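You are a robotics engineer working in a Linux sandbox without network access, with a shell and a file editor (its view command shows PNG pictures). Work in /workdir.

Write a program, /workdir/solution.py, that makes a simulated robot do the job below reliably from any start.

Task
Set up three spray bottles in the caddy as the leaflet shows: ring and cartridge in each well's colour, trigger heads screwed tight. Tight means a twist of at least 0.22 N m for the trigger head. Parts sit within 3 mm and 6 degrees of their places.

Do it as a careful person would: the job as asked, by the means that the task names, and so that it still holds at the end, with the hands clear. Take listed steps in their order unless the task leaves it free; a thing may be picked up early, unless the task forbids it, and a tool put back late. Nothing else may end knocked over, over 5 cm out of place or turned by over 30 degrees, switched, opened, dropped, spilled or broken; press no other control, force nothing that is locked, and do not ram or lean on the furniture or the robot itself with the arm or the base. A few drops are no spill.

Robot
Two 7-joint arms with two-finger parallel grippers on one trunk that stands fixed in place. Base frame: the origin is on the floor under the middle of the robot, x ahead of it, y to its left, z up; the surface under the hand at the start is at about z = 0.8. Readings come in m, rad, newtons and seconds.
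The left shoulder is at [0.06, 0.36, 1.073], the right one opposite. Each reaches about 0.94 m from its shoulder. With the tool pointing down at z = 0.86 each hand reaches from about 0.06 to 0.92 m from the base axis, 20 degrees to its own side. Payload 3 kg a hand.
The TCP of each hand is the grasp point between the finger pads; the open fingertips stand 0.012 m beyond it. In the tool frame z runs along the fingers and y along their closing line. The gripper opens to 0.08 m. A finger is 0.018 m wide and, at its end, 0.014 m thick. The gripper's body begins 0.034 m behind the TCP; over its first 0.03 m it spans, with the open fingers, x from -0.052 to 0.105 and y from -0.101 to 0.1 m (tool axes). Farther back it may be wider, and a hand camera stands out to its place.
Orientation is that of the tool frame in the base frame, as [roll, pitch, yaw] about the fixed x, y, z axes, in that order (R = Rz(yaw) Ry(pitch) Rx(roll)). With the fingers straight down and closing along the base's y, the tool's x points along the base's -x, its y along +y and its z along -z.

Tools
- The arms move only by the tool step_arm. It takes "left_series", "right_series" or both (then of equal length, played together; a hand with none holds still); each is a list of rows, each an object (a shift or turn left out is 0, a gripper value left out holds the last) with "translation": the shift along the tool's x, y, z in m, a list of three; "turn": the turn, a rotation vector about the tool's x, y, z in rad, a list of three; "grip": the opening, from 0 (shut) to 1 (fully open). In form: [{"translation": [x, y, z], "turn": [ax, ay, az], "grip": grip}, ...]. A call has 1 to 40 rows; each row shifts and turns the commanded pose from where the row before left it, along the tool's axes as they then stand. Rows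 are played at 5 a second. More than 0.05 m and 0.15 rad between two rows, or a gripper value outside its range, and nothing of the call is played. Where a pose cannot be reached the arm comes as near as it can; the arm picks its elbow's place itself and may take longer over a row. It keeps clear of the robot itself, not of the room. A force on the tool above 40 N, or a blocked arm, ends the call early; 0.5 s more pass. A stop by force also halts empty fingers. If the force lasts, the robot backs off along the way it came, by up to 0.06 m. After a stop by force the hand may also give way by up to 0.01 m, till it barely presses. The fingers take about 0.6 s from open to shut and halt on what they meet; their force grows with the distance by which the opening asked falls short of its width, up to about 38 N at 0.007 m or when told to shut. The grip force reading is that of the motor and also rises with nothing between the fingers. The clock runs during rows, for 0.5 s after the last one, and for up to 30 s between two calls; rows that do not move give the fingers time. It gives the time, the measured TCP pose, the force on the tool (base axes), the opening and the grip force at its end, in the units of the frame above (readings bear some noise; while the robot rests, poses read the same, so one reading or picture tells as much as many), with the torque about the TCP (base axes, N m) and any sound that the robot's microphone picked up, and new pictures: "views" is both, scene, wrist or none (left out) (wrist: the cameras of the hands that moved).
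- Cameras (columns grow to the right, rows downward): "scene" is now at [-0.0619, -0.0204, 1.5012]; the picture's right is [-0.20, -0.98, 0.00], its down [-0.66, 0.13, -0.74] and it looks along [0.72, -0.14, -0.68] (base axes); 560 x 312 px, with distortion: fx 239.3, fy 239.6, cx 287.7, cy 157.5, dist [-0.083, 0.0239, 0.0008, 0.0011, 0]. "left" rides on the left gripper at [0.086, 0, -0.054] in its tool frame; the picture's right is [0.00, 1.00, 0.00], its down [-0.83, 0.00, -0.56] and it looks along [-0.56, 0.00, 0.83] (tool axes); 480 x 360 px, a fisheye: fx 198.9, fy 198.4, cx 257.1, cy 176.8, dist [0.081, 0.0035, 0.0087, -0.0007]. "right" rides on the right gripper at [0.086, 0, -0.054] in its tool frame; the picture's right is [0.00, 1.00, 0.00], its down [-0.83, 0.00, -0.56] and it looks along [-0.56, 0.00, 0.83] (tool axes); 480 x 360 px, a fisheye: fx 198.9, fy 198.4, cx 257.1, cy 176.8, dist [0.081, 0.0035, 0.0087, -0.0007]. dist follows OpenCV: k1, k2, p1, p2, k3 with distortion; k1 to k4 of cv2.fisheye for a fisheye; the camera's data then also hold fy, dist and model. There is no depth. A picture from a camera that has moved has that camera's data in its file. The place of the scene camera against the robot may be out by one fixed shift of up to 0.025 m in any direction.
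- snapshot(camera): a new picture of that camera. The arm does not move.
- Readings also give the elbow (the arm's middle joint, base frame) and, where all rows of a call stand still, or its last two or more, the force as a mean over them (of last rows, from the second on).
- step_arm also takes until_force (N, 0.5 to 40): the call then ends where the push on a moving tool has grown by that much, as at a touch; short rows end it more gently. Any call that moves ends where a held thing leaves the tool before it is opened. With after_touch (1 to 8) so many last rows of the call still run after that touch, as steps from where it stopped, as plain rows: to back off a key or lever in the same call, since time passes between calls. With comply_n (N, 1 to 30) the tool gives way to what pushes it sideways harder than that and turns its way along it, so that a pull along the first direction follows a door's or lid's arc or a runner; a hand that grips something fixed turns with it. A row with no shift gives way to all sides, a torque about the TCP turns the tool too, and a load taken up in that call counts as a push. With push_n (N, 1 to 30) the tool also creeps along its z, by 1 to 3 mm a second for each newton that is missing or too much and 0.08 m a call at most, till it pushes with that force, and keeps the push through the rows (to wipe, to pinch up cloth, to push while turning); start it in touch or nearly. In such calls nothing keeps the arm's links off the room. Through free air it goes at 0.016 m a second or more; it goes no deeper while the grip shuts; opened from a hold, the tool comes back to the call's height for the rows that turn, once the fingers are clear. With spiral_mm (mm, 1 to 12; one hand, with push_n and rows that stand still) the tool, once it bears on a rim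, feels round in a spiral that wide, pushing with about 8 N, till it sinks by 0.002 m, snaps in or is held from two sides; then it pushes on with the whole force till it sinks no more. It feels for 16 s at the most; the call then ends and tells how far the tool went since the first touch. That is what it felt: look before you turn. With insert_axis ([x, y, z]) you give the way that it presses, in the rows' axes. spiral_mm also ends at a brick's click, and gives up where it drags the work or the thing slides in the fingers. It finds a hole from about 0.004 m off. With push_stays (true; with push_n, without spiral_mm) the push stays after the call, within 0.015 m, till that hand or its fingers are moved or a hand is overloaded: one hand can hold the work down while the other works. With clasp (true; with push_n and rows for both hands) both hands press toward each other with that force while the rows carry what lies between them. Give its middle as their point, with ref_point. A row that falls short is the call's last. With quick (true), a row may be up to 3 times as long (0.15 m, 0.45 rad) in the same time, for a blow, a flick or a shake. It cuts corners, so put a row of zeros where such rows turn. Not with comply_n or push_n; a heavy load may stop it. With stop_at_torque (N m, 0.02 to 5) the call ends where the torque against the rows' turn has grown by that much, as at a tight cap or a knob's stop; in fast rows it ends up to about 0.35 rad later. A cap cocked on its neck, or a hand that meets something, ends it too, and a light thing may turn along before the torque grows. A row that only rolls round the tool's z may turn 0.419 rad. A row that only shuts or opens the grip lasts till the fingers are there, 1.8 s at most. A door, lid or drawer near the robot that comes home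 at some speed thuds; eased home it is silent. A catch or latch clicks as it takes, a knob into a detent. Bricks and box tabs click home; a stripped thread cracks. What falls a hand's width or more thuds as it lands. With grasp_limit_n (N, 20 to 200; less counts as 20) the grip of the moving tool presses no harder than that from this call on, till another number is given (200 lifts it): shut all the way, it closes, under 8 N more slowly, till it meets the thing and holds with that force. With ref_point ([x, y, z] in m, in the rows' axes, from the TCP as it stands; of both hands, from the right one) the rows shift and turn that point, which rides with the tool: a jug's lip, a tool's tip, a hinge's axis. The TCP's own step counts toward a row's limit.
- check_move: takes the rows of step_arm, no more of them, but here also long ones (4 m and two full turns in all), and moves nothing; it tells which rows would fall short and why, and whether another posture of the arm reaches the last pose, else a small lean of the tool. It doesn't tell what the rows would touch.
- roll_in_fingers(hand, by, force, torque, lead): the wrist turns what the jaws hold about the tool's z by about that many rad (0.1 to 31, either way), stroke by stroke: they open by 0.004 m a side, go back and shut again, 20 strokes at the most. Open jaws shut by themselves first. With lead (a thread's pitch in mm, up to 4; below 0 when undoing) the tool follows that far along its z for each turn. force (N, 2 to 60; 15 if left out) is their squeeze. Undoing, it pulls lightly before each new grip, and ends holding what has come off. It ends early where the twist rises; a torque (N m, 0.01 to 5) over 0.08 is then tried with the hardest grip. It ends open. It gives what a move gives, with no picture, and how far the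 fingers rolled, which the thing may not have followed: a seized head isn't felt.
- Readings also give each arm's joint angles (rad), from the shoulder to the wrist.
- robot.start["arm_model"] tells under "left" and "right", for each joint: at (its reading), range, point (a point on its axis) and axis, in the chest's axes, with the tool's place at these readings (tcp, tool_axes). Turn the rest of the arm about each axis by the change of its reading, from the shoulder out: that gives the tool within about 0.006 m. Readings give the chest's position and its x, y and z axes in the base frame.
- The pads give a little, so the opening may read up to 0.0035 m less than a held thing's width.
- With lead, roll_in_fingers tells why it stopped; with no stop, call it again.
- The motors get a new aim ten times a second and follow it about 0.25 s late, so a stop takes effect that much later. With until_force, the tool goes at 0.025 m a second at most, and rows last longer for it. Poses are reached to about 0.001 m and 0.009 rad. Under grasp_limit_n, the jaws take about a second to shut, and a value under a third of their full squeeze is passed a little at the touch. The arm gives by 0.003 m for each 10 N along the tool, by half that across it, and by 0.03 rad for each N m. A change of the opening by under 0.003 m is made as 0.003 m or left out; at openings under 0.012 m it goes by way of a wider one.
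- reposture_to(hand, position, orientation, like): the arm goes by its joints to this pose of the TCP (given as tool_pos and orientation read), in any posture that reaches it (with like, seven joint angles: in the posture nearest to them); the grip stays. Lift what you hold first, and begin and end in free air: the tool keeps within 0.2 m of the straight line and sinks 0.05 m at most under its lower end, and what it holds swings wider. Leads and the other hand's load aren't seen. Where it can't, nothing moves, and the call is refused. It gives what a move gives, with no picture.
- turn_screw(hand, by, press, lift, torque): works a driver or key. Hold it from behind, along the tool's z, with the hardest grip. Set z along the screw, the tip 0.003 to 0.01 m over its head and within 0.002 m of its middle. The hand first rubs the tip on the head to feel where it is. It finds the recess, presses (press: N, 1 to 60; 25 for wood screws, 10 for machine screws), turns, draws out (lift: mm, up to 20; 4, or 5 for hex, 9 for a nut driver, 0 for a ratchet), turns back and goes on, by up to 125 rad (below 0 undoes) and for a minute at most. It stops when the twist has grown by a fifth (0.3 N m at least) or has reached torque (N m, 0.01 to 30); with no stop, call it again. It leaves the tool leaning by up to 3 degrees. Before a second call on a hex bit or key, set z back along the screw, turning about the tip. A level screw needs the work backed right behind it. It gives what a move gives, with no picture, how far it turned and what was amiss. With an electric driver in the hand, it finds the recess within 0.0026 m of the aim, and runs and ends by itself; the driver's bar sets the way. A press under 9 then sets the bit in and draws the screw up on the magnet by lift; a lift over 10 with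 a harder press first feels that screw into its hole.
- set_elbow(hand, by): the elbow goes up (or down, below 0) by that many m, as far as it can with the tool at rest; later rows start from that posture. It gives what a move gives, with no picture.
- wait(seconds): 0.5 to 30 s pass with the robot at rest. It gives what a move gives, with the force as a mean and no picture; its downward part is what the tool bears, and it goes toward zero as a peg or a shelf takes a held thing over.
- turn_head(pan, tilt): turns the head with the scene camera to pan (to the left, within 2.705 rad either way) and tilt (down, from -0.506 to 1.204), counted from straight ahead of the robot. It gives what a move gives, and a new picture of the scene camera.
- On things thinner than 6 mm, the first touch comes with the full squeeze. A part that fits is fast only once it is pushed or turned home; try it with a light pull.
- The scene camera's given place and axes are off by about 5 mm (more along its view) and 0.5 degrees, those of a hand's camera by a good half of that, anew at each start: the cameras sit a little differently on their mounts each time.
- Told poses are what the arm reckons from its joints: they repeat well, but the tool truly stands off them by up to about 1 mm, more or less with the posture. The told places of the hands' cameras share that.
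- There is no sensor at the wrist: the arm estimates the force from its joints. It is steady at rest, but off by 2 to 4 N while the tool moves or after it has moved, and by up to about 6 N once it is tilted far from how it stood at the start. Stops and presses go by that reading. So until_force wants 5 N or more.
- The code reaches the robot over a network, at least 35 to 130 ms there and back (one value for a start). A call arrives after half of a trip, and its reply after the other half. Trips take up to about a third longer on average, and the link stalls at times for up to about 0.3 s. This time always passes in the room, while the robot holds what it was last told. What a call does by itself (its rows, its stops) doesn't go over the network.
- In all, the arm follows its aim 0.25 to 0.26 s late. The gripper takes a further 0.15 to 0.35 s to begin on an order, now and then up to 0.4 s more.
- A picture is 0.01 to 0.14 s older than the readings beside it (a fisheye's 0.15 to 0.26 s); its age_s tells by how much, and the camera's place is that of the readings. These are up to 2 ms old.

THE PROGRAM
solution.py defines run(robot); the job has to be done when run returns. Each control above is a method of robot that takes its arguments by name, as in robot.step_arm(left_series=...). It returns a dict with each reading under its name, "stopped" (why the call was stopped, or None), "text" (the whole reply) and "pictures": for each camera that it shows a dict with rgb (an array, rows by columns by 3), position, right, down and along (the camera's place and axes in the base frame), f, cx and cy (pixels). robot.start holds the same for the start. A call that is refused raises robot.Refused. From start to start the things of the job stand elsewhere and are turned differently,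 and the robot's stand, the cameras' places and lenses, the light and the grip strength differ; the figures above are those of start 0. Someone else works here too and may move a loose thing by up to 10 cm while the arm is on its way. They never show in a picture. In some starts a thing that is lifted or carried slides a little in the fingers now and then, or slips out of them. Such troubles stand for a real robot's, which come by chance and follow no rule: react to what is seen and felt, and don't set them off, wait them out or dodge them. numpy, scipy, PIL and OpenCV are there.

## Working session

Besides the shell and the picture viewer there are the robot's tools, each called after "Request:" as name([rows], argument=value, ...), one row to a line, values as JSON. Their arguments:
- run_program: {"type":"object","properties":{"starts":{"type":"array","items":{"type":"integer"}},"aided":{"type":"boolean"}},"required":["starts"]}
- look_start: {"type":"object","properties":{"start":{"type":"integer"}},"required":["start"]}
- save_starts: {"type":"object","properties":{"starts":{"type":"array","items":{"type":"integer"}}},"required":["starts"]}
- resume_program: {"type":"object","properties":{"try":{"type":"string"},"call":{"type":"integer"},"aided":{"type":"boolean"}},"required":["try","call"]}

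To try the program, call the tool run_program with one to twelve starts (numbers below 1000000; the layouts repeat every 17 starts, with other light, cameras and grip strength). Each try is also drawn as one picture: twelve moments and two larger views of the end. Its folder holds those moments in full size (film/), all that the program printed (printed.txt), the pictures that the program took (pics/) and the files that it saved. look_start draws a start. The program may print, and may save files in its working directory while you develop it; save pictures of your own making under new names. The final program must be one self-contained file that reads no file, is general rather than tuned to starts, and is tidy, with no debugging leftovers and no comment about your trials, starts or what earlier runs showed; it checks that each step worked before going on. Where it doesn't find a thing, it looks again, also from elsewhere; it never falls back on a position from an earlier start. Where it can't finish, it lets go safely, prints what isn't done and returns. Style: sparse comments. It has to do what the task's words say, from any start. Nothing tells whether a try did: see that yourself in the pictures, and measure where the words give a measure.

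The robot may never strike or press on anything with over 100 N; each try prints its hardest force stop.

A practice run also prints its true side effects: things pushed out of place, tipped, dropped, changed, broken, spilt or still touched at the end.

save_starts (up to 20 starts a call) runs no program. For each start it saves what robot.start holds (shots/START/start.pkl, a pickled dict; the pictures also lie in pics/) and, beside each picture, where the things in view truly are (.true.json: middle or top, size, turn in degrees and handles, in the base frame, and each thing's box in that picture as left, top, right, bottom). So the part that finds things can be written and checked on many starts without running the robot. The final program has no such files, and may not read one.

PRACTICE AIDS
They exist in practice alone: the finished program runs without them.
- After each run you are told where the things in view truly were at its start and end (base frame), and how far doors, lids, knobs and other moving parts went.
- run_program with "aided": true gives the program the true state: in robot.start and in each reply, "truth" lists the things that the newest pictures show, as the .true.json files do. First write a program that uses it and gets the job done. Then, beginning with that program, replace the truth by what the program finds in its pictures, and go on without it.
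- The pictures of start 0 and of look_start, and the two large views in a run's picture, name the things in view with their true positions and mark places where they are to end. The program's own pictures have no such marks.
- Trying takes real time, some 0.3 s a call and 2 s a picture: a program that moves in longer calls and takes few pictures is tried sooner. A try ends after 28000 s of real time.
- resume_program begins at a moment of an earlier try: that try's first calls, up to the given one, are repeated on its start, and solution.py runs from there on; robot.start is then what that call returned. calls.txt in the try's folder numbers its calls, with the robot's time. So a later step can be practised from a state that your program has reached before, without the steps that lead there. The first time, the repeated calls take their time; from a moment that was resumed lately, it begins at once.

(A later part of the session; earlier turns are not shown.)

```bash
cd /workdir; cat src/i_job.py
```

```text
# ---------------------------------------------------------------- the job

IN_HAND = np.array([0.4 * MM, 0.15 * MM, 3 * MM, 0.1 * DEG, 0.3 * DEG, 0.15 * DEG])
SWUNG = np.array([0.01 * MM, 0.01 * MM, 0.01 * MM, 1 * DEG, 1 * DEG, 1 * DEG])
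SLIP = {"bottle": 22 * MM, "ring": 8 * MM, "cartridge": 12 * MM, "head": 5 * MM}  # a part may hang lower than reckoned
EASY = 24
TIGHT = 0.42
PATIENCE = 7  # troubles in a row, with no part set up between them


def sighted_tube(view, grip):
    """The tube of a held head, swung about the grip till its end lies where the view shows it."""
    guesses, across = [], unit(np.cross(Y, grip[:3, 2]))
    for ahead, aside in itertools.product((0, -1.5, 1.5), (0, -1, 1)):
        guess = Body("tube", view.tool @ turn(Y, ahead * DEG) @ turn(across, aside * DEG) @ grip)
        fit([guess], [view], SWUNG, FINE, frame=view.tool)
        guess.score = support(guess, [view]) - 0.02 * abs(ahead) - 0.02 * abs(aside)
        guesses.append(guess)
    return max(guesses, key=lambda guess: guess.score)


class Job(Scout):
    def __init__(self, robot):
        super().__init__(robot)
        self.focus = None  # where to look again after trouble
        self.clear = set()  # parts that the bottles will not shut in
        self.tries = 0  # of putting down the part in the hand

    def progress(self):
        wells = self.scene.wells if self.scene else []
        return sum(len(well.parts) - well.unsure for well in wells) if wells else -1

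    def run(self):
        troubles, best, doubt = 0, -1, False
        while troubles < PATIENCE and (doubt or self.progress() < len(NAMES)):
            try:
                self.step(doubt)
                doubt = False
            except Exception as trouble:
                print(f"Trying again: {trouble}.")
                troubles, doubt = troubles + 1, True
            if not doubt and self.progress() > best:
                troubles, best = 0, self.progress()
        self.finish()

    def step(self, doubt):
        if self.progress() < 0:
            self.survey()
        elif doubt:
            self.recover()
        elif self.held():
            self.deliver()
        elif unsure := [well for well in self.scene.wells if well.unsure]:
            self.make_fast(unsure[0])
        else:
            self.take(self.choose())

    def recover(self):
        if self.held() and self.plan.body in self.scene.seated():
            self.release()
        elif self.held() and not self.holding():
            self.grip, self.focus = None, self.rig.tool(self.plan.arm)[:3, 3]
        for arm in self.arms:
            if self.rig.tool(arm)[2, 3] < MAT + 0.22:
                self.withdraw(arm, check=False)
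        if self.held():
            self.follow_caddy(self.plan.arm)
            return
        point, self.focus = self.focus, None
        if point is not None:
            self.review(point)
        if point is None or self.scene.missing():
            self.review()

    def finish(self):
        for step in (self.put_away, self.let_go, lambda: self.park(self.arms[0]), lambda: self.park(self.arms[1])):
            try:
                step()
            except Exception as trouble:
                print(f"While finishing: {trouble}.")
        if self.progress() < 0:
            print("Not done: the caddy was not found, so nothing is set up.")
            return
        undone = [f"{kind} of the {well.colour} well" for kind in PARTS for well in self.scene.wells
                  if kind not in well.parts or well.unsure and kind == well.top.kind]
        print(f"Not done: {', '.join(undone)}." if undone else "All three bottles are set up.")

    def put_away(self):
        if self.held() and self.plan.body in self.scene.seated():
            self.release()
        elif self.held() and self.holding():
            self.tries = PATIENCE
            self.deliver()

    def let_go(self):
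        """Sets a part that is still in the hand down on whatever is under it."""
        if self.held() and self.holding():
            arm, T = self.plan.arm, self.rig.tool(self.plan.arm)
            self.rig.slide(arm, [shift(Z, MAT - T[2, 3]) @ T], until_force=7)
            self.rig.grip(arm, self.plan.opening)
            self.grip = None
            self.withdraw(arm)

    # Choosing the next move

    def choose(self):
        scene, kind = self.scene, self.scene.stage()
        self.focus = None
        if kind == "bottle":
            shut_in = [body for body in scene.loose if body.kind != kind and not self.stays_in_reach(body)]
            plan = first(map(self.aside, shut_in)) or first(map(self.unblock, shut_in))
            if plan:
                return plan
        bodies = [body for body in scene.loose if body.kind == kind]
        bodies = list(filter(standing, bodies)) or bodies
        plan = cheapest(self.direct(body, scene.world(body)) for body in bodies)
        if not plan or plan.cost > EASY:
            plan = cheapest([plan] + [self.aside(body) for body in bodies if not standing(body)])
        plan = plan or first(map(self.unblock, bodies))
        if not plan:
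            raise Trouble(f"no {kind} is in reach" if bodies else f"a {kind} is missing")
        return plan

    def direct(self, body, world):
        return plan_move(self.arms, world, body, self.scene.goal_for(self.arms, world, body))

    def graspable(self, body, world):
        holds = rough_holds(self.arms, world, body)
        return any(reach(arm, world, body.T[None], holds, holds.cost)[0].min(initial=np.inf) < 7 for arm in self.arms)

    def stays_in_reach(self, body):
        if body not in self.clear and not body.moves:
            later = self.scene.later(body)
            plan = self.direct(body, later)
            if not (plan and plan.cost < EASY or self.graspable(body, later)):
                return False
        self.clear.add(body)
        return True

    def aside(self, body, avoid=()):
        """A plan that moves the body to a better place on the mat."""
        if body.moves > 2:
            return None
        world, goal = self.scene.world(body), self.scene.layby_for(self.arms, body, avoid)
        plan = plan_move(self.arms, world, body, goal)
        if goal and (not plan or plan.cost > goal.cost.min() + 9):
            holds = rough_holds(self.arms, world, body)
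            plan = cheapest([plan, first(plan_move(self.arms, world, body, goal, holds) for goal in goal.variants())])
        if plan:
            plan.cost += 6 * body.moves
        return plan

    def unblock(self, body):
        """A plan that moves away a neighbour which keeps the hand from the body."""
        others = sorted((other for other in self.scene.loose if other is not body and not standing(other)),
                        key=lambda other: np.linalg.norm(other.centre - body.centre))
        around = body.centre + MM * lathe((50, 0), (100, 0), sides=16)
        for count in range(1, min(len(others), 3) + 1):
            if self.graspable(body, self.scene.world(body, *others[:count])):
                return first(self.aside(other, [around]) for other in others[count - 1::-1])
        return None

    # Taking a part

    def holding(self):
        return self.rig.width(self.plan.arm) > 1 * MM

    def take(self, plan):
        self.grasp(plan)
        self.scene.loose.remove(plan.body)
        if not standing(plan.body):
            self.withdraw(plan.arm)
        elif self.rig.slide(plan.arm, [shift(Z, LIFT) @ self.rig.tool(plan.arm)], until_force=12):
            raise Trouble("the head does not come out of its post")

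    def grasp(self, plan):
        rig, arm, body = self.rig, plan.arm, plan.body
        self.plan, self.focus, self.tries, body.T = plan, body.centre, 0, plan.pick
        body.failed.append(body.T @ plan.hold)
        way = way_out(arm, self.scene.world(), body.T @ plan.hold, plan.opening)[0]
        self.travel(arm, way[-1], plan.q_pick)
        rig.grip(arm, plan.opening)
        for stop in way[::-1]:
            if stop is not way[-1] and rig.slide(arm, [body.T @ inv(plan.pick) @ stop], until_force=10):
                raise Trouble(f"something is in the way above the {body.name}")
            self.aim(body, rig.look(arm))
        T = body.T @ plan.hold
        if rig.slide(arm, [T], until_force=10) and apart(rig.tool(arm), T)[0] > 2.5 * MM:
            raise Trouble(f"the hand met something on its way to the {body.name}")
        short = (inv(rig.tool(arm)) @ T)[:3, 3] * (1, 0, 1)
        rig.shut(arm)
        if abs(rig.width(arm) - plan.width + 1.5 * MM) > min(6 * MM, 0.6 * plan.width) or apart(rig.tool(arm), T)[0] > 5 * MM:
            rig.grip(arm, plan.opening)
            raise Trouble(f"the fingers missed the {body.name}")
        self.grip, body.failed = pose(short) @ inv(plan.shut), []

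    def aim(self, body, view):
        """Corrects the pose of the part that the hand is about to take."""
        edges = Edges(body, view, 1, [self.scene.board] + self.scene.bodies(body))
        if edges.count < 0.3 * edges.total:
            return
        slack = FLAT * (1, 1, 1, 1, 1, 1 if SPINS[body.kind] <= 4 or lean(body.T) > 10 * DEG else 0.001)
        T = self.track(body, [view], slack, 0.75 if standing(body) else 1)
        if T is None or not within(T, body.T, 12 * MM, 8 * DEG):
            raise Trouble(f"the {body.name} is no longer where it was")
        body.T = T

    def withdraw(self, arm, check=True):
        """Gets the hand, with what it holds, out into the open."""
        way = way_out(arm, self.scene.world(), self.rig.tool(arm), self.rig.width(arm), self.load(arm))[0]
        stopped = self.rig.slide(arm, way, until_force=12)
        if check and (stopped or self.held() and not self.holding()):
            raise Trouble(f"the {arm.side} hand was stopped or lost its part on the way up")

    # Putting it down

    def replan(self):
        """Plans anew where to put the part in the hand: on to its goal, else somewhere safe."""
        scene, old, body = self.scene, self.plan, self.plan.body
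        world, hold = scene.world(), inv(self.grip)[None]
        holds = Holds(hold, hold, np.array([old.width]), np.array([old.opening]), np.zeros(1), old.rough)
        goals = [scene.goal_for(self.arms, world, body)] * (self.tries < 4 and not old.rough and old.goal.kind != "mat")
        goals.append(scene.post_goal(self.arms, world) if standing(body) else scene.layby_for(self.arms, body))
        for goal in (variant for goal in filter(None, goals) for variant in goal.variants()):
            cost, q = reach(old.arm, world, goal.poses, holds, goal.cost[:, None], goal.rise)
            if np.isfinite(cost.min()):
                old.goal, old.place, old.q_place = goal, goal.poses[cost.argmin()], q[cost.argmin(), 0]
                return
        old.goal, old.place, old.q_place = Goal("mat", [body.T], 10 * MM), body.T, old.q_pick

    def deliver(self):
        if self.tries:
            self.replan()
        self.tries += 1
        rig, scene, plan = self.rig, self.scene, self.plan
        arm, body, goal = plan.arm, plan.body, plan.goal
        self.focus = carry(plan.place, body.shape.centre)
        self.travel(arm, goal.hover @ plan.place @ inv(self.grip), plan.q_place)
        home = self.lower(plan)
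        if goal.kind == "well":
            well = scene.well_at(plan.place)
            body.T, well.turn_left = plan.place if body.kind == "head" else well.seat(body.kind), THREAD_TURN
            if body.kind == "head" and lean(self.grip) > 176 * DEG:
                well.put(body, True)
                self.screw(well)
            else:
                home = home and body.kind != "head"
                well.put(body, not home)
        else:
            body.T, body.moves = shift(Z, -goal.drop) @ plan.place, body.moves + (goal.kind == "mat")
            scene.loose.append(body)
        self.release()
        if home:
            self.confirm(body, goal.kind == "well", rig.look(arm))

    def release(self):
        self.grip = None
        self.rig.play(self.plan.arm, [{"grip": float(self.plan.opening / Rig.SPAN)}, {}])
        self.withdraw(self.plan.arm)

    def confirm(self, body, seated, view):
        T = self.track(body, [view], SEATED if seated and body.kind != "head" else FLAT, 0.75)
        body.T = body.T if T is None else T
        if not self.sits(body, [view]) if seated else T is None:
            raise Trouble(f"the {body.name} is not where it was put")

    def make_fast(self, well):
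        """Screws the well's head tight, or presses its top part down, which frees one that hangs cocked."""
        body, rig = well.top, self.rig
        self.focus = body.centre
        plan = plan_move(self.arms, self.scene.world(*well.parts.values()), body, Goal("well", alike_poses(body), 0),
                         FASTENINGS[body.kind])
        if not plan:
            raise Trouble(f"the {body.name} in the {well.colour} well is out of reach")
        if body.kind == "head":
            self.grasp(plan)
            self.screw(well)
            self.release()
        else:
            T = plan.pick @ plan.hold
            self.travel(plan.arm, shift(Z, HOVER) @ T, plan.q_pick)
            rig.grip(plan.arm, plan.opening)
            rig.slide(plan.arm, [shift(Z, 40 * MM) @ T, T], (5 * MM, 2 * MM), until_force=10)
            well.unsure = apart(rig.tool(plan.arm), T)[0] > 3 * MM
            self.withdraw(plan.arm)
        if well.unsure:
            raise Trouble(f"the {body.name} does not go down to its seat")
        self.confirm(body, True, rig.look(plan.arm))

    def seen_grip(self, view, by_tube=False):
        """The held part's pose in the tool frame as the view shows it; it may have slid and swung."""
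        plan, head = self.plan, self.plan.body.kind == "head"
        downs = [np.arctan2(-T[2, 0], -T[2, 2]) for T in (view.tool, plan.pick @ plan.hold)]
        downs = downs[:1 + (abs(downs[0] - downs[1]) > 30 * DEG)]
        swings = range(-28, 29, 7) if head else (-12, -6, 0, 6, 12) if len(downs) > 1 else [0]
        guesses = []
        for down, slide, swing in itertools.product(downs, range(0, 16 if head else 11, 5), swings):
            frame = view.tool @ turn(Y, down)
            guess = Body("held head" if head else plan.body.name,
                         frame @ shift(Z, slide * MM) @ turn(Y, swing * DEG - down) @ self.grip)
            fit([guess], [view], IN_HAND * ((2.5, 1, 1, 1, 10, 1) if head else 1), (6, 4, 2.5, 1.5), frame=frame)
            if not any(within(guess.T, other.T, 1 * MM, 0.5 * DEG) for other in guesses):
                distance, angle = apart(inv(view.tool) @ guess.T @ inv(self.grip), pose())
                guess.score = support(guess, [view], within=1.5) - 0.005 * distance / MM - 0.004 * angle / DEG
                guesses.append(guess)
        guesses = [guess for guess in sorted(guesses, key=lambda guess: -guess.score)[:4] if guess.score > 0.38]
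        for guess in guesses if by_tube else ():
            tube = sighted_tube(view, inv(view.tool) @ guess.T)
            guess.T, guess.score = tube.T if tube.score > 0.45 else guess.T, guess.score + 0.5 * tube.score
        return inv(view.tool) @ max(guesses, key=lambda guess: guess.score).T if guesses else self.grip

    def anchored(self, plan, view):
        """The place of the plan, corrected by where the view shows what takes the part."""
        scene = self.scene
        if plan.goal.kind == "mat":
            return plan.place
        if plan.goal.kind == "post":
            post = self.sighted(Body("post", pose(np.r_[plan.place[:2, 3], MAT])), [view], SEATED, scene.board)
            return pose(np.r_[post.T[:2, 3], plan.place[2, 3]], plan.place[:3, :3]) if post.score > 0.5 else plan.place
        T = self.track(scene.caddy, [view], FLAT * 0.2)
        if T is None:
            raise Trouble("the caddy is no longer where it was")
        place = T @ inv(scene.caddy.T) @ plan.place
        scene.move_caddy(T)
        well = scene.well_at(place)
        if not well.top:
            return place
        seen = self.sighted(well.top, [view], SEATED)
        if seen.score > 0.35:
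            change = shift((seen.centre - well.top.centre) * (1, 1, 0), 1)
            place = change @ place
            for part in well.parts.values():
                part.T = change @ part.T
        return place

    def lower(self, plan):
        """Lowers the part into its place and tells whether it got all the way; after a miss it tries a little off."""
        rig, arm, goal, body, planned = self.rig, plan.arm, plan.goal, plan.body, self.grip
        for missed, off in enumerate((0, 0, 2, -2)):
            view = rig.look(arm)
            if not self.holding():
                raise Trouble(f"the {body.name} slipped out of the fingers")
            if body.kind == "head" or missed and body.shape.opaque:
                self.grip = self.seen_grip(view, body.kind == "head" and goal.kind != "mat")
            if apart(self.grip, planned)[1] > 8 * DEG:
                raise Trouble(f"the {body.name} has swung in the fingers")
            plan.place = self.anchored(plan, view)
            T = plan.place @ inv(self.grip)
            self.enter(plan, T, shift(unit(np.cross(T[:3, 1], Z)), off * MM))
            left = (rig.tool(arm) - T)[2, 3]
            if left < (SLIP[body.kind] + 15 * MM if goal.kind == "mat" else 4 * MM if body.kind == "head" else goal.mouth - 4 * MM):
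                return goal.kind == "mat" or left < 4 * MM
            clear = shift(Z, max(goal.mouth - left, 0) + 12 * MM) @ rig.tool(arm)
            rig.slide(arm, [clear, goal.hover @ T], 15 * MM)
        raise Trouble(f"the {body.name} does not go into its place")

    def enter(self, plan, T, off):
        """Feels its way down to the pose, slowly through the mouth."""
        def descend(heights, steps, force, aside=pose()):
            return not rig.slide(arm, aside @ shift(Z, MM * np.array(heights)) @ T, MM * np.array(steps), until_force=force)

        def straight():
            return descend([mouth - 30], 3, 9) and apart(self.seen_grip(rig.look(arm)), self.grip)[1] < 6 * DEG

        rig, arm, head = self.rig, plan.arm, plan.body.kind == "head"
        mouth, slip = plan.goal.mouth / MM, SLIP[plan.body.kind] / MM
        if plan.goal.kind == "mat":
            descend((mouth + slip, -2), (5, 3), 7)
        elif (descend((mouth + 25, mouth + slip), 5, 10, off) and descend([mouth - 6], 1 + slip / 10, 7, off)
              and (not head or straight())):
            descend((20, -0.5), (5, 2.5), 11)
            if head and 4 * MM < (rig.tool(arm) - T)[2, 3] < 24 * MM:  # the collar sits on the rim
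                rig.play(arm, [{}] * 3, push_n=10, spiral_mm=3, insert_axis=(-T[2, :3]).tolist())

    # Screwing a head on

    def regrip(self, arm, height):
        """Lets go of the head, turns the hand back by half a turn above it, and takes it again at the height."""
        now = self.rig.tool(arm)[2, 3]
        rows = [{"grip": 0.5}, {}, {}] + [{"translation": [0, 0, (now - height - 34 * MM) / 2]}] * 2 + [{}]
        rows += [{"turn": [0, 0, -np.pi / 8]}] * 8 + [{}] + [{"translation": [0, 0, 34 * MM / 3]}] * 3 + [{}]
        if self.rig.play(arm, rows):
            raise Trouble("the hand met something while turning back over the head")
        self.rig.shut(arm)
        self.grip = turn(Z, np.pi) @ self.grip

    def twist(self, arm, angle, step, **options):
        """Turns the head clockwise under a light push; tells how far it went and whether it was stopped."""
        joint, R, count = self.rig.joints(arm)[6], self.rig.tool(arm)[:3, :3], int(angle / step) + 1
        stopped = self.rig.play(arm, [{"turn": [0, 0, angle / count]}] * count, push_n=10, **options)
        about = self.rig.joints(arm)[6] - joint
        return about + wrap(heading(R.T @ self.rig.tool(arm)[:3, 0]) - about), stopped

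    def tighten(self, arm):
        """Turns on in small steps while the twist grows; tells whether it got tight."""
        for step in range(6):
            self.rig.play(arm, [{"turn": [0, 0, 1.7 * DEG]}, {}, {}], push_n=10)
            torque = self.rig.read(arm, "torque")[2]
            if torque > TIGHT or torque < 0.1 * step:
                return torque > TIGHT
        return False

    def screw(self, well):
        """Screws the head in the hand tight, quickly for as long as it is known to have some way to go."""
        rig, arm = self.rig, self.plan.arm
        seat, end = well.seat("head")[2, 3] + CROWN, min(well.turn_left, 0) - THREAD_TURN
        while well.turn_left > end and self.holding():
            room, quick = arm.high[6] - 0.13 - rig.joints(arm)[6], well.turn_left - 38 * DEG
            if room < (0.15 if quick > 0.1 else 0.8):
                self.regrip(arm, seat + THREAD_TRAVEL * max(well.turn_left / THREAD_TURN, 0))
                continue
            angle, step = (min(room, quick), 0.2) if quick > 0.1 else (min(room - 0.3, 1.5), 0.05)
            gone, stopped = self.twist(arm, angle, step, stop_at_torque=0.3)
            well.turn_left -= max(gone, 0.05)
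            if stopped and self.tighten(arm):
                well.top.T, well.unsure = well.seat("head"), False
                return
        raise Trouble("the head does not get tight")


def run(robot):
    Job(robot).run()
```

```bash
cd /workdir; cat src/e_plan.py src/f_rig.py
```

```text
# ---------------------------------------------------------------- ways to hold a part

HOVER = 70 * MM
CROWN, LIFT = 149 * MM, 127 * MM  # where a standing head is held, and how far it is lifted to clear its post
SPINS = {"bottle": 4, "ring": 24, "cartridge": 24, "head": 1}


class Holds:
    """Tool poses in a part's frame, before and after the jaws have centred the part.

    The hand comes to an exact hold along its own z, to a rough one from straight above.
    """

    def __init__(self, T, shut, width, opening, cost, rough):
        self.T, self.shut, self.width, self.opening, self.cost, self.rough = T, shut, width, opening, cost, rough


def exact_holds(name, rows):
    """From rows of spin, height, tilt, flip, how far the TCP stays back, width, opening and cost."""
    spin, height, tilt, flip, back, width, opening, cost = np.transpose(rows)
    T = turn(Z, spin * DEG) @ shift(Z, height * MM) @ turn(Y, tilt * DEG + np.pi) @ turn(Z, flip * np.pi)
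    T = T @ shift(-Z, back * MM)
    fits = hand_gaps(SHAPES[name].skin, T, opening * MM, HOVER) > 1.4 * MM
    return Holds(T[fits], T[fits], width[fits] * MM, opening[fits] * MM, cost[fits], False)


def ring_height(tilt):
    return 2 + 12 * np.cos(tilt * DEG) + 9 * abs(np.sin(tilt * DEG))


HOLDS = {
    "bottle": exact_holds("bottle", [
        (0, height, tilt, 0, 0, 49, 66, abs(tilt) / 25 + cost) for tilt in range(-135, 136, 15)
        for height, cost in ((85.5, 2), (82.5, 0), (77, -0.2), (62, 0), (40, 0), (18, 1))]),
    "ring": exact_holds("red ring", [
        (0, ring_height(tilt) + more, tilt, 0, 0, 44, 58, abs(tilt) / 15 + more)
        for tilt in range(-45, 46, 15) for more in (0, 2.5)]),
    "cartridge": exact_holds("red cartridge", [
        (0, 47.5, tilt, 0, back, 28, 42, abs(tilt) / 25 + back / 2) for tilt in range(-90, 91, 15) for back in (0, 6)]
        + [(0, 25, tilt, 0, 0, 20.5, 38, 4) for tilt in range(-135, 136, 15)]),
    # The camera rides on the shroud's side, from where it sees the tube's end and the post.
    "head": exact_holds("head", [
        (spin, 102.5, tilt, 0, back, 36, 45, abs(spin % 180 - 90) / 12 + cost + back / 2)
        for spin in (60, 75, 90, 105, 120, 240, 255, 270, 285, 300) for back in (0, 4)
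        for tilt, cost in ((87, 1), (85, 0), (82.5, 2), (80, 6), (74, 12))]),
    "lying head": exact_holds("head", [
        (spin, 102.5, tilt, flip, back, 36, 45, abs(spin % 180 - 90) / 12 + abs(tilt - 100) / 20 + back / 2)
        for spin in (60, 75, 90, 105, 120, 240, 255, 270, 285, 300) for tilt in range(45, 150, 10)
        for flip in (0, 1) for back in (0, 5)]),
    "standing head": exact_holds("head", [
        (0, CROWN / MM, tilt, flip, 0, 21, 44, 10 * flip + abs(tilt)) for flip in (0, 1) for tilt in (0, -13, 13)]),
}
# How a part in a well is made fast: pressed down with the fingertips or, if it is a head, held to be screwed.
FASTENINGS = {"bottle": exact_holds("bottle", [(0, 130, 0, 0, 0, 14, 14, 0)]),
              "ring": exact_holds("red ring", [(0, 28, 0, 0, 0, 33, 33, 0)]),
              "cartridge": exact_holds("red cartridge", [(0, 63, 0, 0, 0, 6, 6, 0)]),
              "head": exact_holds("head", [(0, CROWN / MM, 0, flip, 0, 21, 44, flip) for flip in (0, 1)])}
# Where else a part can be pinched: pose off its axis, range of heights, width, depth of the pads, spins.
PINCHES = {
    "bottle": [(pose(), (15, 84), 49, 9, 4), (pose(), (100, 110), 27.6, 9, 360)],
    "ring": [(pose(), (5, 5), 44, 13, 360), (shift(Y, 18.2 * MM), (6, 6), 7.4, 12, 360)],
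    "cartridge": [(pose(), (47.5, 47.5), 28, 8, 360), (pose(), (10, 34), 20.5, 8, 360)],
    "head": [(pose(), (10, 84), 4, 6, 360), (pose(), (103, 105), 36, 8, 360),
             (shift(X, 12.5 * MM) @ turn(X, np.pi / 2), (124.3, 124.3), 59, 12, 2)],
}


def pinched(pinch, genes):
    """Rough holds at a pinch, from rows of numbers between 0 and 1."""
    offset, (low, high), width, depth, spins = pinch
    spin, height, tilt, flip, roll, aside, back, play = genes.T
    roll, play = (roll - 0.5) * 60 * DEG, 6 + 10 * play
    aside = (2 * aside - 1) ** 3 * (80 - width - play) / 2
    back = back * (depth - width / 2 * abs(np.sin(roll)))
    T = turn(Z, np.floor(spin * spins) * 2 * np.pi / spins) @ shift(Z, (low + (high - low) * height) * MM)
    T = T @ offset @ turn(Y, 2 * np.pi * tilt) @ turn(Z, np.round(flip) * np.pi)
    cost = abs(roll) / (8 * DEG) + abs(aside) / 5 + back / 6 + (high - low) * (1 - height) / 50
    return Holds(T @ turn(X, roll) @ shift(Y, aside * MM) @ shift(-Z, back * MM), T @ shift(-Z, back * MM),
                 np.full(len(T), width * MM), (width + play + 2 * abs(aside)) * MM, cost, True)


def rough_holds(arms, world, body):
    """Searches for holds that keep clear of everything around the body."""
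    def merit(holds):
        T = body.T @ holds.T
        floors, zones = world.room_gaps(T, holds.opening)
        spare = np.max([arm.spare_reach(T) for arm in arms], 0)
        gaps = np.min([touchy(floors), zones, spare, -0.1 * T[:, 2, 2] - 0.04], 0)
        live = np.flatnonzero(gaps > -25 * MM)
        gaps[live] = np.minimum(gaps[live], touchy(hand_gaps(skin, T[live], holds.opening[live], far=4 * MM)))
        live = np.flatnonzero(gaps > -25 * MM)
        gaps[live] = np.minimum(gaps[live], hand_gaps(world.points, T[live], holds.opening[live]))
        return np.where(gaps > -25 * MM, -tight(gaps, -np.inf) - holds.cost, 1e5 * gaps)

    def touchy(gaps):
        return np.interp(gaps, MM * np.array([-99, 1.5, 4]), MM * np.array([-300, 1.5, 14]))

    random, skin, found = np.random.default_rng(0), body.skin, []
    for pinch, flip in itertools.product(PINCHES[body.kind], (0.0, 1.0)):
        genes = random.random((1200, 8))
        for spread in (0.12, 0.07, 0.04, 0.02, 0):
            genes[:, 3] = flip
            best = genes[np.argsort(-merit(pinched(pinch, genes)))[:12]]
            genes = np.vstack([best] + [best + spread * random.normal(size=best.shape) * (0.3, 1, 0.3, 0, 2, 2, 2, 2)
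                                        for _ in range(10)])
            genes[:, 4:], genes[:, 1] = np.clip(genes[:, 4:], 0, 1), np.clip(genes[:, 1], 0, 1)
        holds = pinched(pinch, best)
        fits = hand_gaps(skin, body.T @ holds.T, holds.opening) > 0.8 * MM
        found.append([column[fits] for column in (holds.T, holds.shut, holds.width, holds.opening, holds.cost)])
    return Holds(*(np.concatenate(column) for column in zip(*found)), True)


def standing(body):
    return body.kind == "head" and lean(body.T) < 30 * DEG


def holds_for(body, goal):
    if body.kind == "head" and goal.kind != "post":
        return HOLDS["standing head" if standing(body) else "lying head"]
    return HOLDS[body.kind]


# ---------------------------------------------------------------- planning

def spun(poses, count):
    return (np.array(poses)[:, None] @ turn(Z, np.arange(count) * 2 * np.pi / count)).reshape(-1, 4, 4)


def alike_poses(body):
    """The poses that look the same as the body's; round parts start with their y axis level."""
    T = body.T
    if SPINS[body.kind] > 4 and lean(T) > 3 * DEG:
        T = T @ turn(Z, heading(T[2, :3]))
    return spun([T], SPINS[body.kind])


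def tight(gaps, least):
    """The cost of small gaps; infinite below the least."""
    return np.where(gaps > least, (np.maximum(13 * MM - gaps, 0) / (4 * MM)) ** 2, np.inf)


def reach(arm, world, poses, holds, base, rise=0.0, most=120):
    """Costs and postures for the part in each pose (rows) with each hold (columns).

    With a rise, the part is in the hand and comes down from that far above.
    """
    cost = np.array(np.broadcast_to(base, (len(poses), len(holds.T))), float)
    postures = np.zeros(cost.shape + (7,))
    p, h = np.nonzero(np.isfinite(cost))
    T, total = poses[p] @ (holds.shut if rise else holds.T)[h], cost[p, h]

    def keep(chosen):
        nonlocal p, h, T, total
        p, h, T, total = p[chosen], h[chosen], T[chosen], total[chosen]
        return len(p)

    def best(count):
        order = np.argsort(total + 3 * np.random.default_rng(0).random(len(p)))
        return keep(order[np.isfinite(total[order])][:count])

    cost[:] = np.inf
    total += np.where(T[:, 2, 2] < 0.2, tight(arm.spare_reach(T), 0), np.inf)
    if not best(30 * most):
        return cost, postures
    floors, zones = world.room_gaps(T, holds.opening[h])
    total += np.where(floors > 1 * MM, tight(zones, 1 * MM), np.inf)
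    if not best(8 * most):
        return cost, postures
    gaps = hand_gaps(world.points, T, holds.opening[h], 0 if holds.rough else HOVER)
    for share in (0.3, 0.6, 1) if rise else ():
        tilted = np.flatnonzero((gaps > 1 * MM) & (T[:, 2, 2] > -0.999))
        above = shift(Z, share * rise) @ T[tilted]
        gaps[tilted] = np.minimum(gaps[tilted], hand_gaps(world.points, above, holds.width[h[tilted]]))
    total += tight(gaps, -1 * MM if holds.rough else 2.5 * MM)
    if not best(most):
        return cost, postures
    q, strain = arm.solve(T)
    for end in [shift(Z, HOVER) @ T if holds.rough else T @ shift(-Z, HOVER)] + [shift(Z, rise) @ T] * bool(rise):
        strain[arm.inverse(end, q, 6)[1] > 1 * MM] = np.inf
    cost[p, h], postures[p, h] = total + strain + tight(world.arm_gaps(arm, q), 0), q
    return cost, postures


class Goal:
    """Poses at which a part may be put, and their costs. It enters the place at `mouth` above them.

    Before that, the hand looks from `rise` above them and from `beside` them.
    """

    def __init__(self, kind, poses, mouth, cost=0.0, beside=(0, 0, 0)):
        self.kind, self.poses, self.cost = kind, np.array(poses), np.zeros(len(poses)) + cost
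        self.mouth, self.rise, self.drop = mouth, mouth + 28 * MM, 0.0
        self.hover = pose(beside + self.rise * Z)

    def variants(self):
        """The goal, and then the same a little above the mat, for fingers that reach below the part."""
        for drop in (0, 4 * MM, 8 * MM) if self.kind == "mat" else [0]:
            goal = copy.copy(self)
            goal.poses, goal.drop = shift(Z, drop) @ self.poses, drop
            yield goal


class Plan:
    def __init__(self, body, cost, arm, holds, h, pick, q_pick, goal, g, q_place):
        self.body, self.cost, self.arm, self.pick, self.q_pick, self.rough = body, cost, arm, pick, q_pick, holds.rough
        self.goal, self.place, self.q_place = goal, goal.poses[g], q_place
        self.hold, self.shut, self.width, self.opening = holds.T[h], holds.shut[h], holds.width[h], holds.opening[h]


def first(plans):
    return next(filter(None, plans), None)


def cheapest(plans):
    return min(filter(None, plans), key=lambda plan: plan.cost, default=None)


def plan_move(arms, world, body, goal, holds=None):
    """The best way for one arm to take the body straight to the goal, or None."""
    if not goal or not len(goal.poses):
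        return None
    holds, plans = holds or holds_for(body, goal), []
    poses = body.T[None] if holds.rough else alike_poses(body)
    tools = poses[:, None] @ holds.T
    base = holds.cost + sum(15 * (np.linalg.norm(tools - failed, axis=(2, 3)) < 0.5) for failed in body.failed)
    for arm in arms if len(holds.T) else ():
        pick, q_pick = reach(arm, world, poses, holds, base, LIFT * standing(body))
        place, q_place = reach(arm, world, goal.poses, holds, pick.min(0) + goal.cost[:, None], goal.rise)
        g, h = np.unravel_index(place.argmin(), place.shape)
        p = pick[:, h].argmin()
        if np.isfinite(place[g, h]):
            plans.append(Plan(body, place[g, h], arm, holds, h, poses[p], q_pick[p, h], goal, g, q_place[g, h]))
    return cheapest(plans)


def onward(arms, world, body, stops, goal):
    """The cost of taking the body from each of the stops on to the goal."""
    holds, count, costs = holds_for(body.at(stops[0]), goal), SPINS[body.kind], []
    for arm in arms:
        place = reach(arm, world, goal.poses, holds, holds.cost + goal.cost[:, None], goal.rise)[0].min(0)
        pick = reach(arm, world, spun(stops, count), holds, place, most=300)[0]
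        costs.append(pick.reshape(len(stops), -1).min(1))
    return np.min(costs, 0)


def free_spots(board, points, count):
    """Places on the mat with the most room around them."""
    spots = carry(board.T, block(np.arange(-0.11, 0.1, 0.02), np.arange(-0.33, 0.34, 0.02), [0]))
    room = np.minimum(cKDTree(points[:, :2]).query(spots[:, :2])[0], 0.11)
    merit = room - 0.05 * np.linalg.norm(spots[:, :2] - board.T[:2, 3] + (0.1, 0), axis=1)
    chosen = []
    for _ in range(count):
        chosen.append(spots[merit.argmax()] * (1, 1, 0))
        merit[np.linalg.norm(spots[:, :2] - chosen[-1][:2], axis=1) < 0.05] = -np.inf
    return chosen


def layby(arms, board, world, later, body, goal, avoid):
    """A goal of places on the mat from which the body can go on to the given goal in the later world."""
    attitudes = [] if body.kind == "head" else resting(body.name, 0, MAT, (0, 30, 60) if body.kind == "bottle" else [0])
    if body.kind in LYING and lean(body.T) > 60 * DEG:
        lying = resting(body.name, LYING[body.kind], MAT, range(0, 360, 20))
        attitudes += [T for T in lying if body.kind != "head" or T[2, 1] * body.T[2, 1] >= 0]
    taken = np.vstack([world.points, later.points, avoid])
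    stops = np.array([pose(spot) @ T for spot in free_spots(board, taken, 8) for T in attitudes])
    skins = carry(stops, body.shape.skin[::3])
    room = cKDTree(taken).query(skins, distance_upper_bound=FAR)[0].min(1)
    inside = (abs(carry(inv(board.T), skins)[..., :2]) < (0.152, 0.385)).mean((1, 2)) > 0.97
    stops, room = stops[(room > 14 * MM) & inside], room[(room > 14 * MM) & inside]
    if not len(stops):
        return None
    cost = np.minimum(onward(arms, later, body, stops, goal), 60) + 3 * (lean(stops) > 0.1) + tight(room / 2, 0)
    return Goal("mat", spun(stops, SPINS[body.kind]), 10 * MM, np.repeat(cost, SPINS[body.kind]))


def way_out(arm, world, T, opening, load=None):
    """Poses through which the hand gets from T into the open, and the least gap on the way."""
    around = [(r * np.cos(a), r * np.sin(a), 55 * MM) for r in (6 * MM, 14 * MM, 35 * MM) for a in np.arange(8) * np.pi / 4]
    firsts = np.array([-HOVER * T[:3, 2], HOVER * Z] + around)
    steps = np.hstack([firsts[:, None] * np.linspace(0, 1, 7)[1:, None], firsts[:, None] + np.outer((1, 2, 3, 4), 0.02 * Z)])
    poses = shift(steps.reshape(-1, 3), 1) @ T
    gaps = np.minimum(world.gaps(poses, opening, load), arm.spare_reach(poses) + 5 * MM).reshape(steps.shape[:2])
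    ends = 5 + np.where(gaps[:, 5:].max(1) > 18 * MM, (gaps[:, 5:] > 18 * MM).argmax(1), gaps[:, 5:].argmax(1))
    gaps = np.where(np.arange(gaps.shape[1]) <= ends[:, None], np.minimum(gaps, 8 * MM), 8 * MM)
    merit = gaps.min(1) + gaps.mean(1)
    merit[:2] += (0.5 * MM, 1 * MM) if load is not None else (1.5 * MM, 0.5 * MM)
    best = merit.argmax()
    return [pose(steps[best, k]) @ T for k in sorted({5, ends[best]})], gaps[best].min()


def route(arm, world, begin, end, opening, load):
    """Postures through which the arm gets from one posture to another, raised as far as needed."""
    ends, best = arm.forward(np.array([begin, end]))[0], (-np.inf, None)
    for level, back in ((0, 0), (1.0, 0), (1.07, 0), (1.14, 0), (1.22, 0), (1.14, 0.12), (1.25, 0.15)):
        raised = ends.copy()
        raised[:, 2, 3] = np.maximum(raised[:, 2, 3], level)
        raised[:, 0, 3] -= back
        vias = arm.inverse(raised, np.array([begin, end]), 10, 0)[0]
        stops = [begin, *vias[np.linalg.norm(raised - ends, axis=(1, 2)) > 10 * MM], end]
        q = np.vstack([np.linspace(a, b, int(abs(b - a).max() / 0.04) + 2) for a, b in zip(stops, stops[1:])])
        T = arm.forward(q)[0]
        gaps = np.minimum(world.gaps(T, opening, load), world.arm_gaps(arm, q) + 10 * MM)
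        wanted = np.minimum(*(gaps[k] + 0.15 * np.linalg.norm(T[:, :3, 3] - T[k, :3, 3], axis=1) for k in (0, -1)))
        spare = np.min(gaps - np.minimum(wanted - 0.2 * abs(wanted), 22 * MM))
        if load is not None:  # what is carried stays over the counter
            x = carry(world.back @ T, load.mean(0)[None])[:, 0, 0]
            spare = min(spare, max(x.min() - min(x[0], x[-1], FLOORS[0, 0, 0] + 40 * MM) + 15 * MM, -5 * MM))
        if spare >= 0:
            return stops[1:]
        best = max(best, (spare, stops[1:]), key=lambda pair: pair[0])
    return best[1] if best[0] > -12 * MM else None


# ---------------------------------------------------------------- the robot

class Trouble(Exception):
    """A step did not go as planned."""


def rows_between(begin, end, step, angle=0.12):
    way, spin = end[:3, 3] - begin[:3, 3], rotvec(begin[:3, :3].T @ end[:3, :3])
    n = int(max(np.linalg.norm(way) / step, np.linalg.norm(spin) / angle)) + 1
    axes = [begin[:3, :3] @ Rotation.from_rotvec(spin * k / n).as_matrix() for k in range(n)]
    return [{"translation": (way @ R / n).tolist(), "turn": (spin / n).tolist()} for R in axes]


def apart(a, b):
    """Distance and angle between two poses."""
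    return np.linalg.norm(a[:3, 3] - b[:3, 3]), np.linalg.norm(rotvec(a[:3, :3].T @ b[:3, :3]))


def within(a, b, distance, angle):
    return bool(np.all(np.array(apart(a, b)) < (distance, angle)))


class Rig:
    """The robot's controls and its latest readings."""
    SPAN = 80 * MM

    def __init__(self, robot):
        self.robot, self.now = robot, robot.start
        self.arms = [Arm(side, robot.start) for side in ("right", "left")]
        self.seats = {arm: inv(self.tool(arm)) @ camera_pose(robot.start["pictures"][arm.side]) for arm in self.arms}

    def read(self, arm, name):
        return np.array(self.now[f"{arm.side}_{name}"])

    def tool(self, arm):
        return pose(self.read(arm, "tool_pos"), Rotation.from_euler("xyz", self.read(arm, "orientation")).as_matrix())

    def joints(self, arm):
        return self.read(arm, "joint angles")

    def width(self, arm):
        return float(self.read(arm, "gripper_width"))

    def play(self, arm, rows, **options):
        """Plays the rows; tells why they were stopped, if they were."""
        for k in range(0, len(rows), 40):
            self.now = self.robot.step_arm(**{arm.side + "_series": rows[k:k + 40]}, **options)
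            if self.now["stopped"]:
                return self.now["stopped"]
        return None

    def slide(self, arm, poses, steps=40 * MM, **options):
        """Moves the tool straight from pose to pose, in rows as long as the steps."""
        legs = zip([self.tool(arm), *poses], poses, np.broadcast_to(steps, len(poses)))
        return self.play(arm, [row for leg in legs for row in rows_between(*leg)], **options)

    def grip(self, arm, opening):
        if abs(self.width(arm) - opening) > 2 * MM:
            self.play(arm, [{"grip": float(opening / self.SPAN)}])

    def shut(self, arm):
        """Shuts the fingers, again if a jolt has halted them."""
        if all(self.play(arm, [{"grip": 0.0}]) for _ in range(3)):
            raise Trouble(f"the {arm.side} fingers cannot shut")

    def swing(self, arm, q, T=None, longest=1.8):
        """Goes straight through joint space to the posture, whose exact pose may be given."""
        begin = self.joints(arm)
        if abs(q - begin).max() < longest:
            goal = arm.forward(q[None])[0][0] if T is None else T
            try:
                self.now = self.robot.reposture_to(
                    hand=arm.side, position=goal[:3, 3].tolist(), like=q.tolist(),
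                    orientation=Rotation.from_matrix(goal[:3, :3]).as_euler("xyz").tolist())
            except self.robot.Refused as refusal:
                if abs(q - begin).max() < 0.3:
                    raise Trouble(f"the {arm.side} arm cannot move there ({refusal})") from None
            else:
                if self.now["stopped"]:
                    raise Trouble(f"the {arm.side} arm was stopped ({self.now['stopped']})")
                return
        self.swing(arm, (begin + q) / 2)
        self.swing(arm, q, T)

    def look(self, arm):
        self.now = self.robot.wait(seconds=0.5)
        picture = self.robot.snapshot(camera=arm.side)["pictures"][arm.side]
        return View(picture, self.tool(arm), self.width(arm), self.seats[arm], arm.mount)
```

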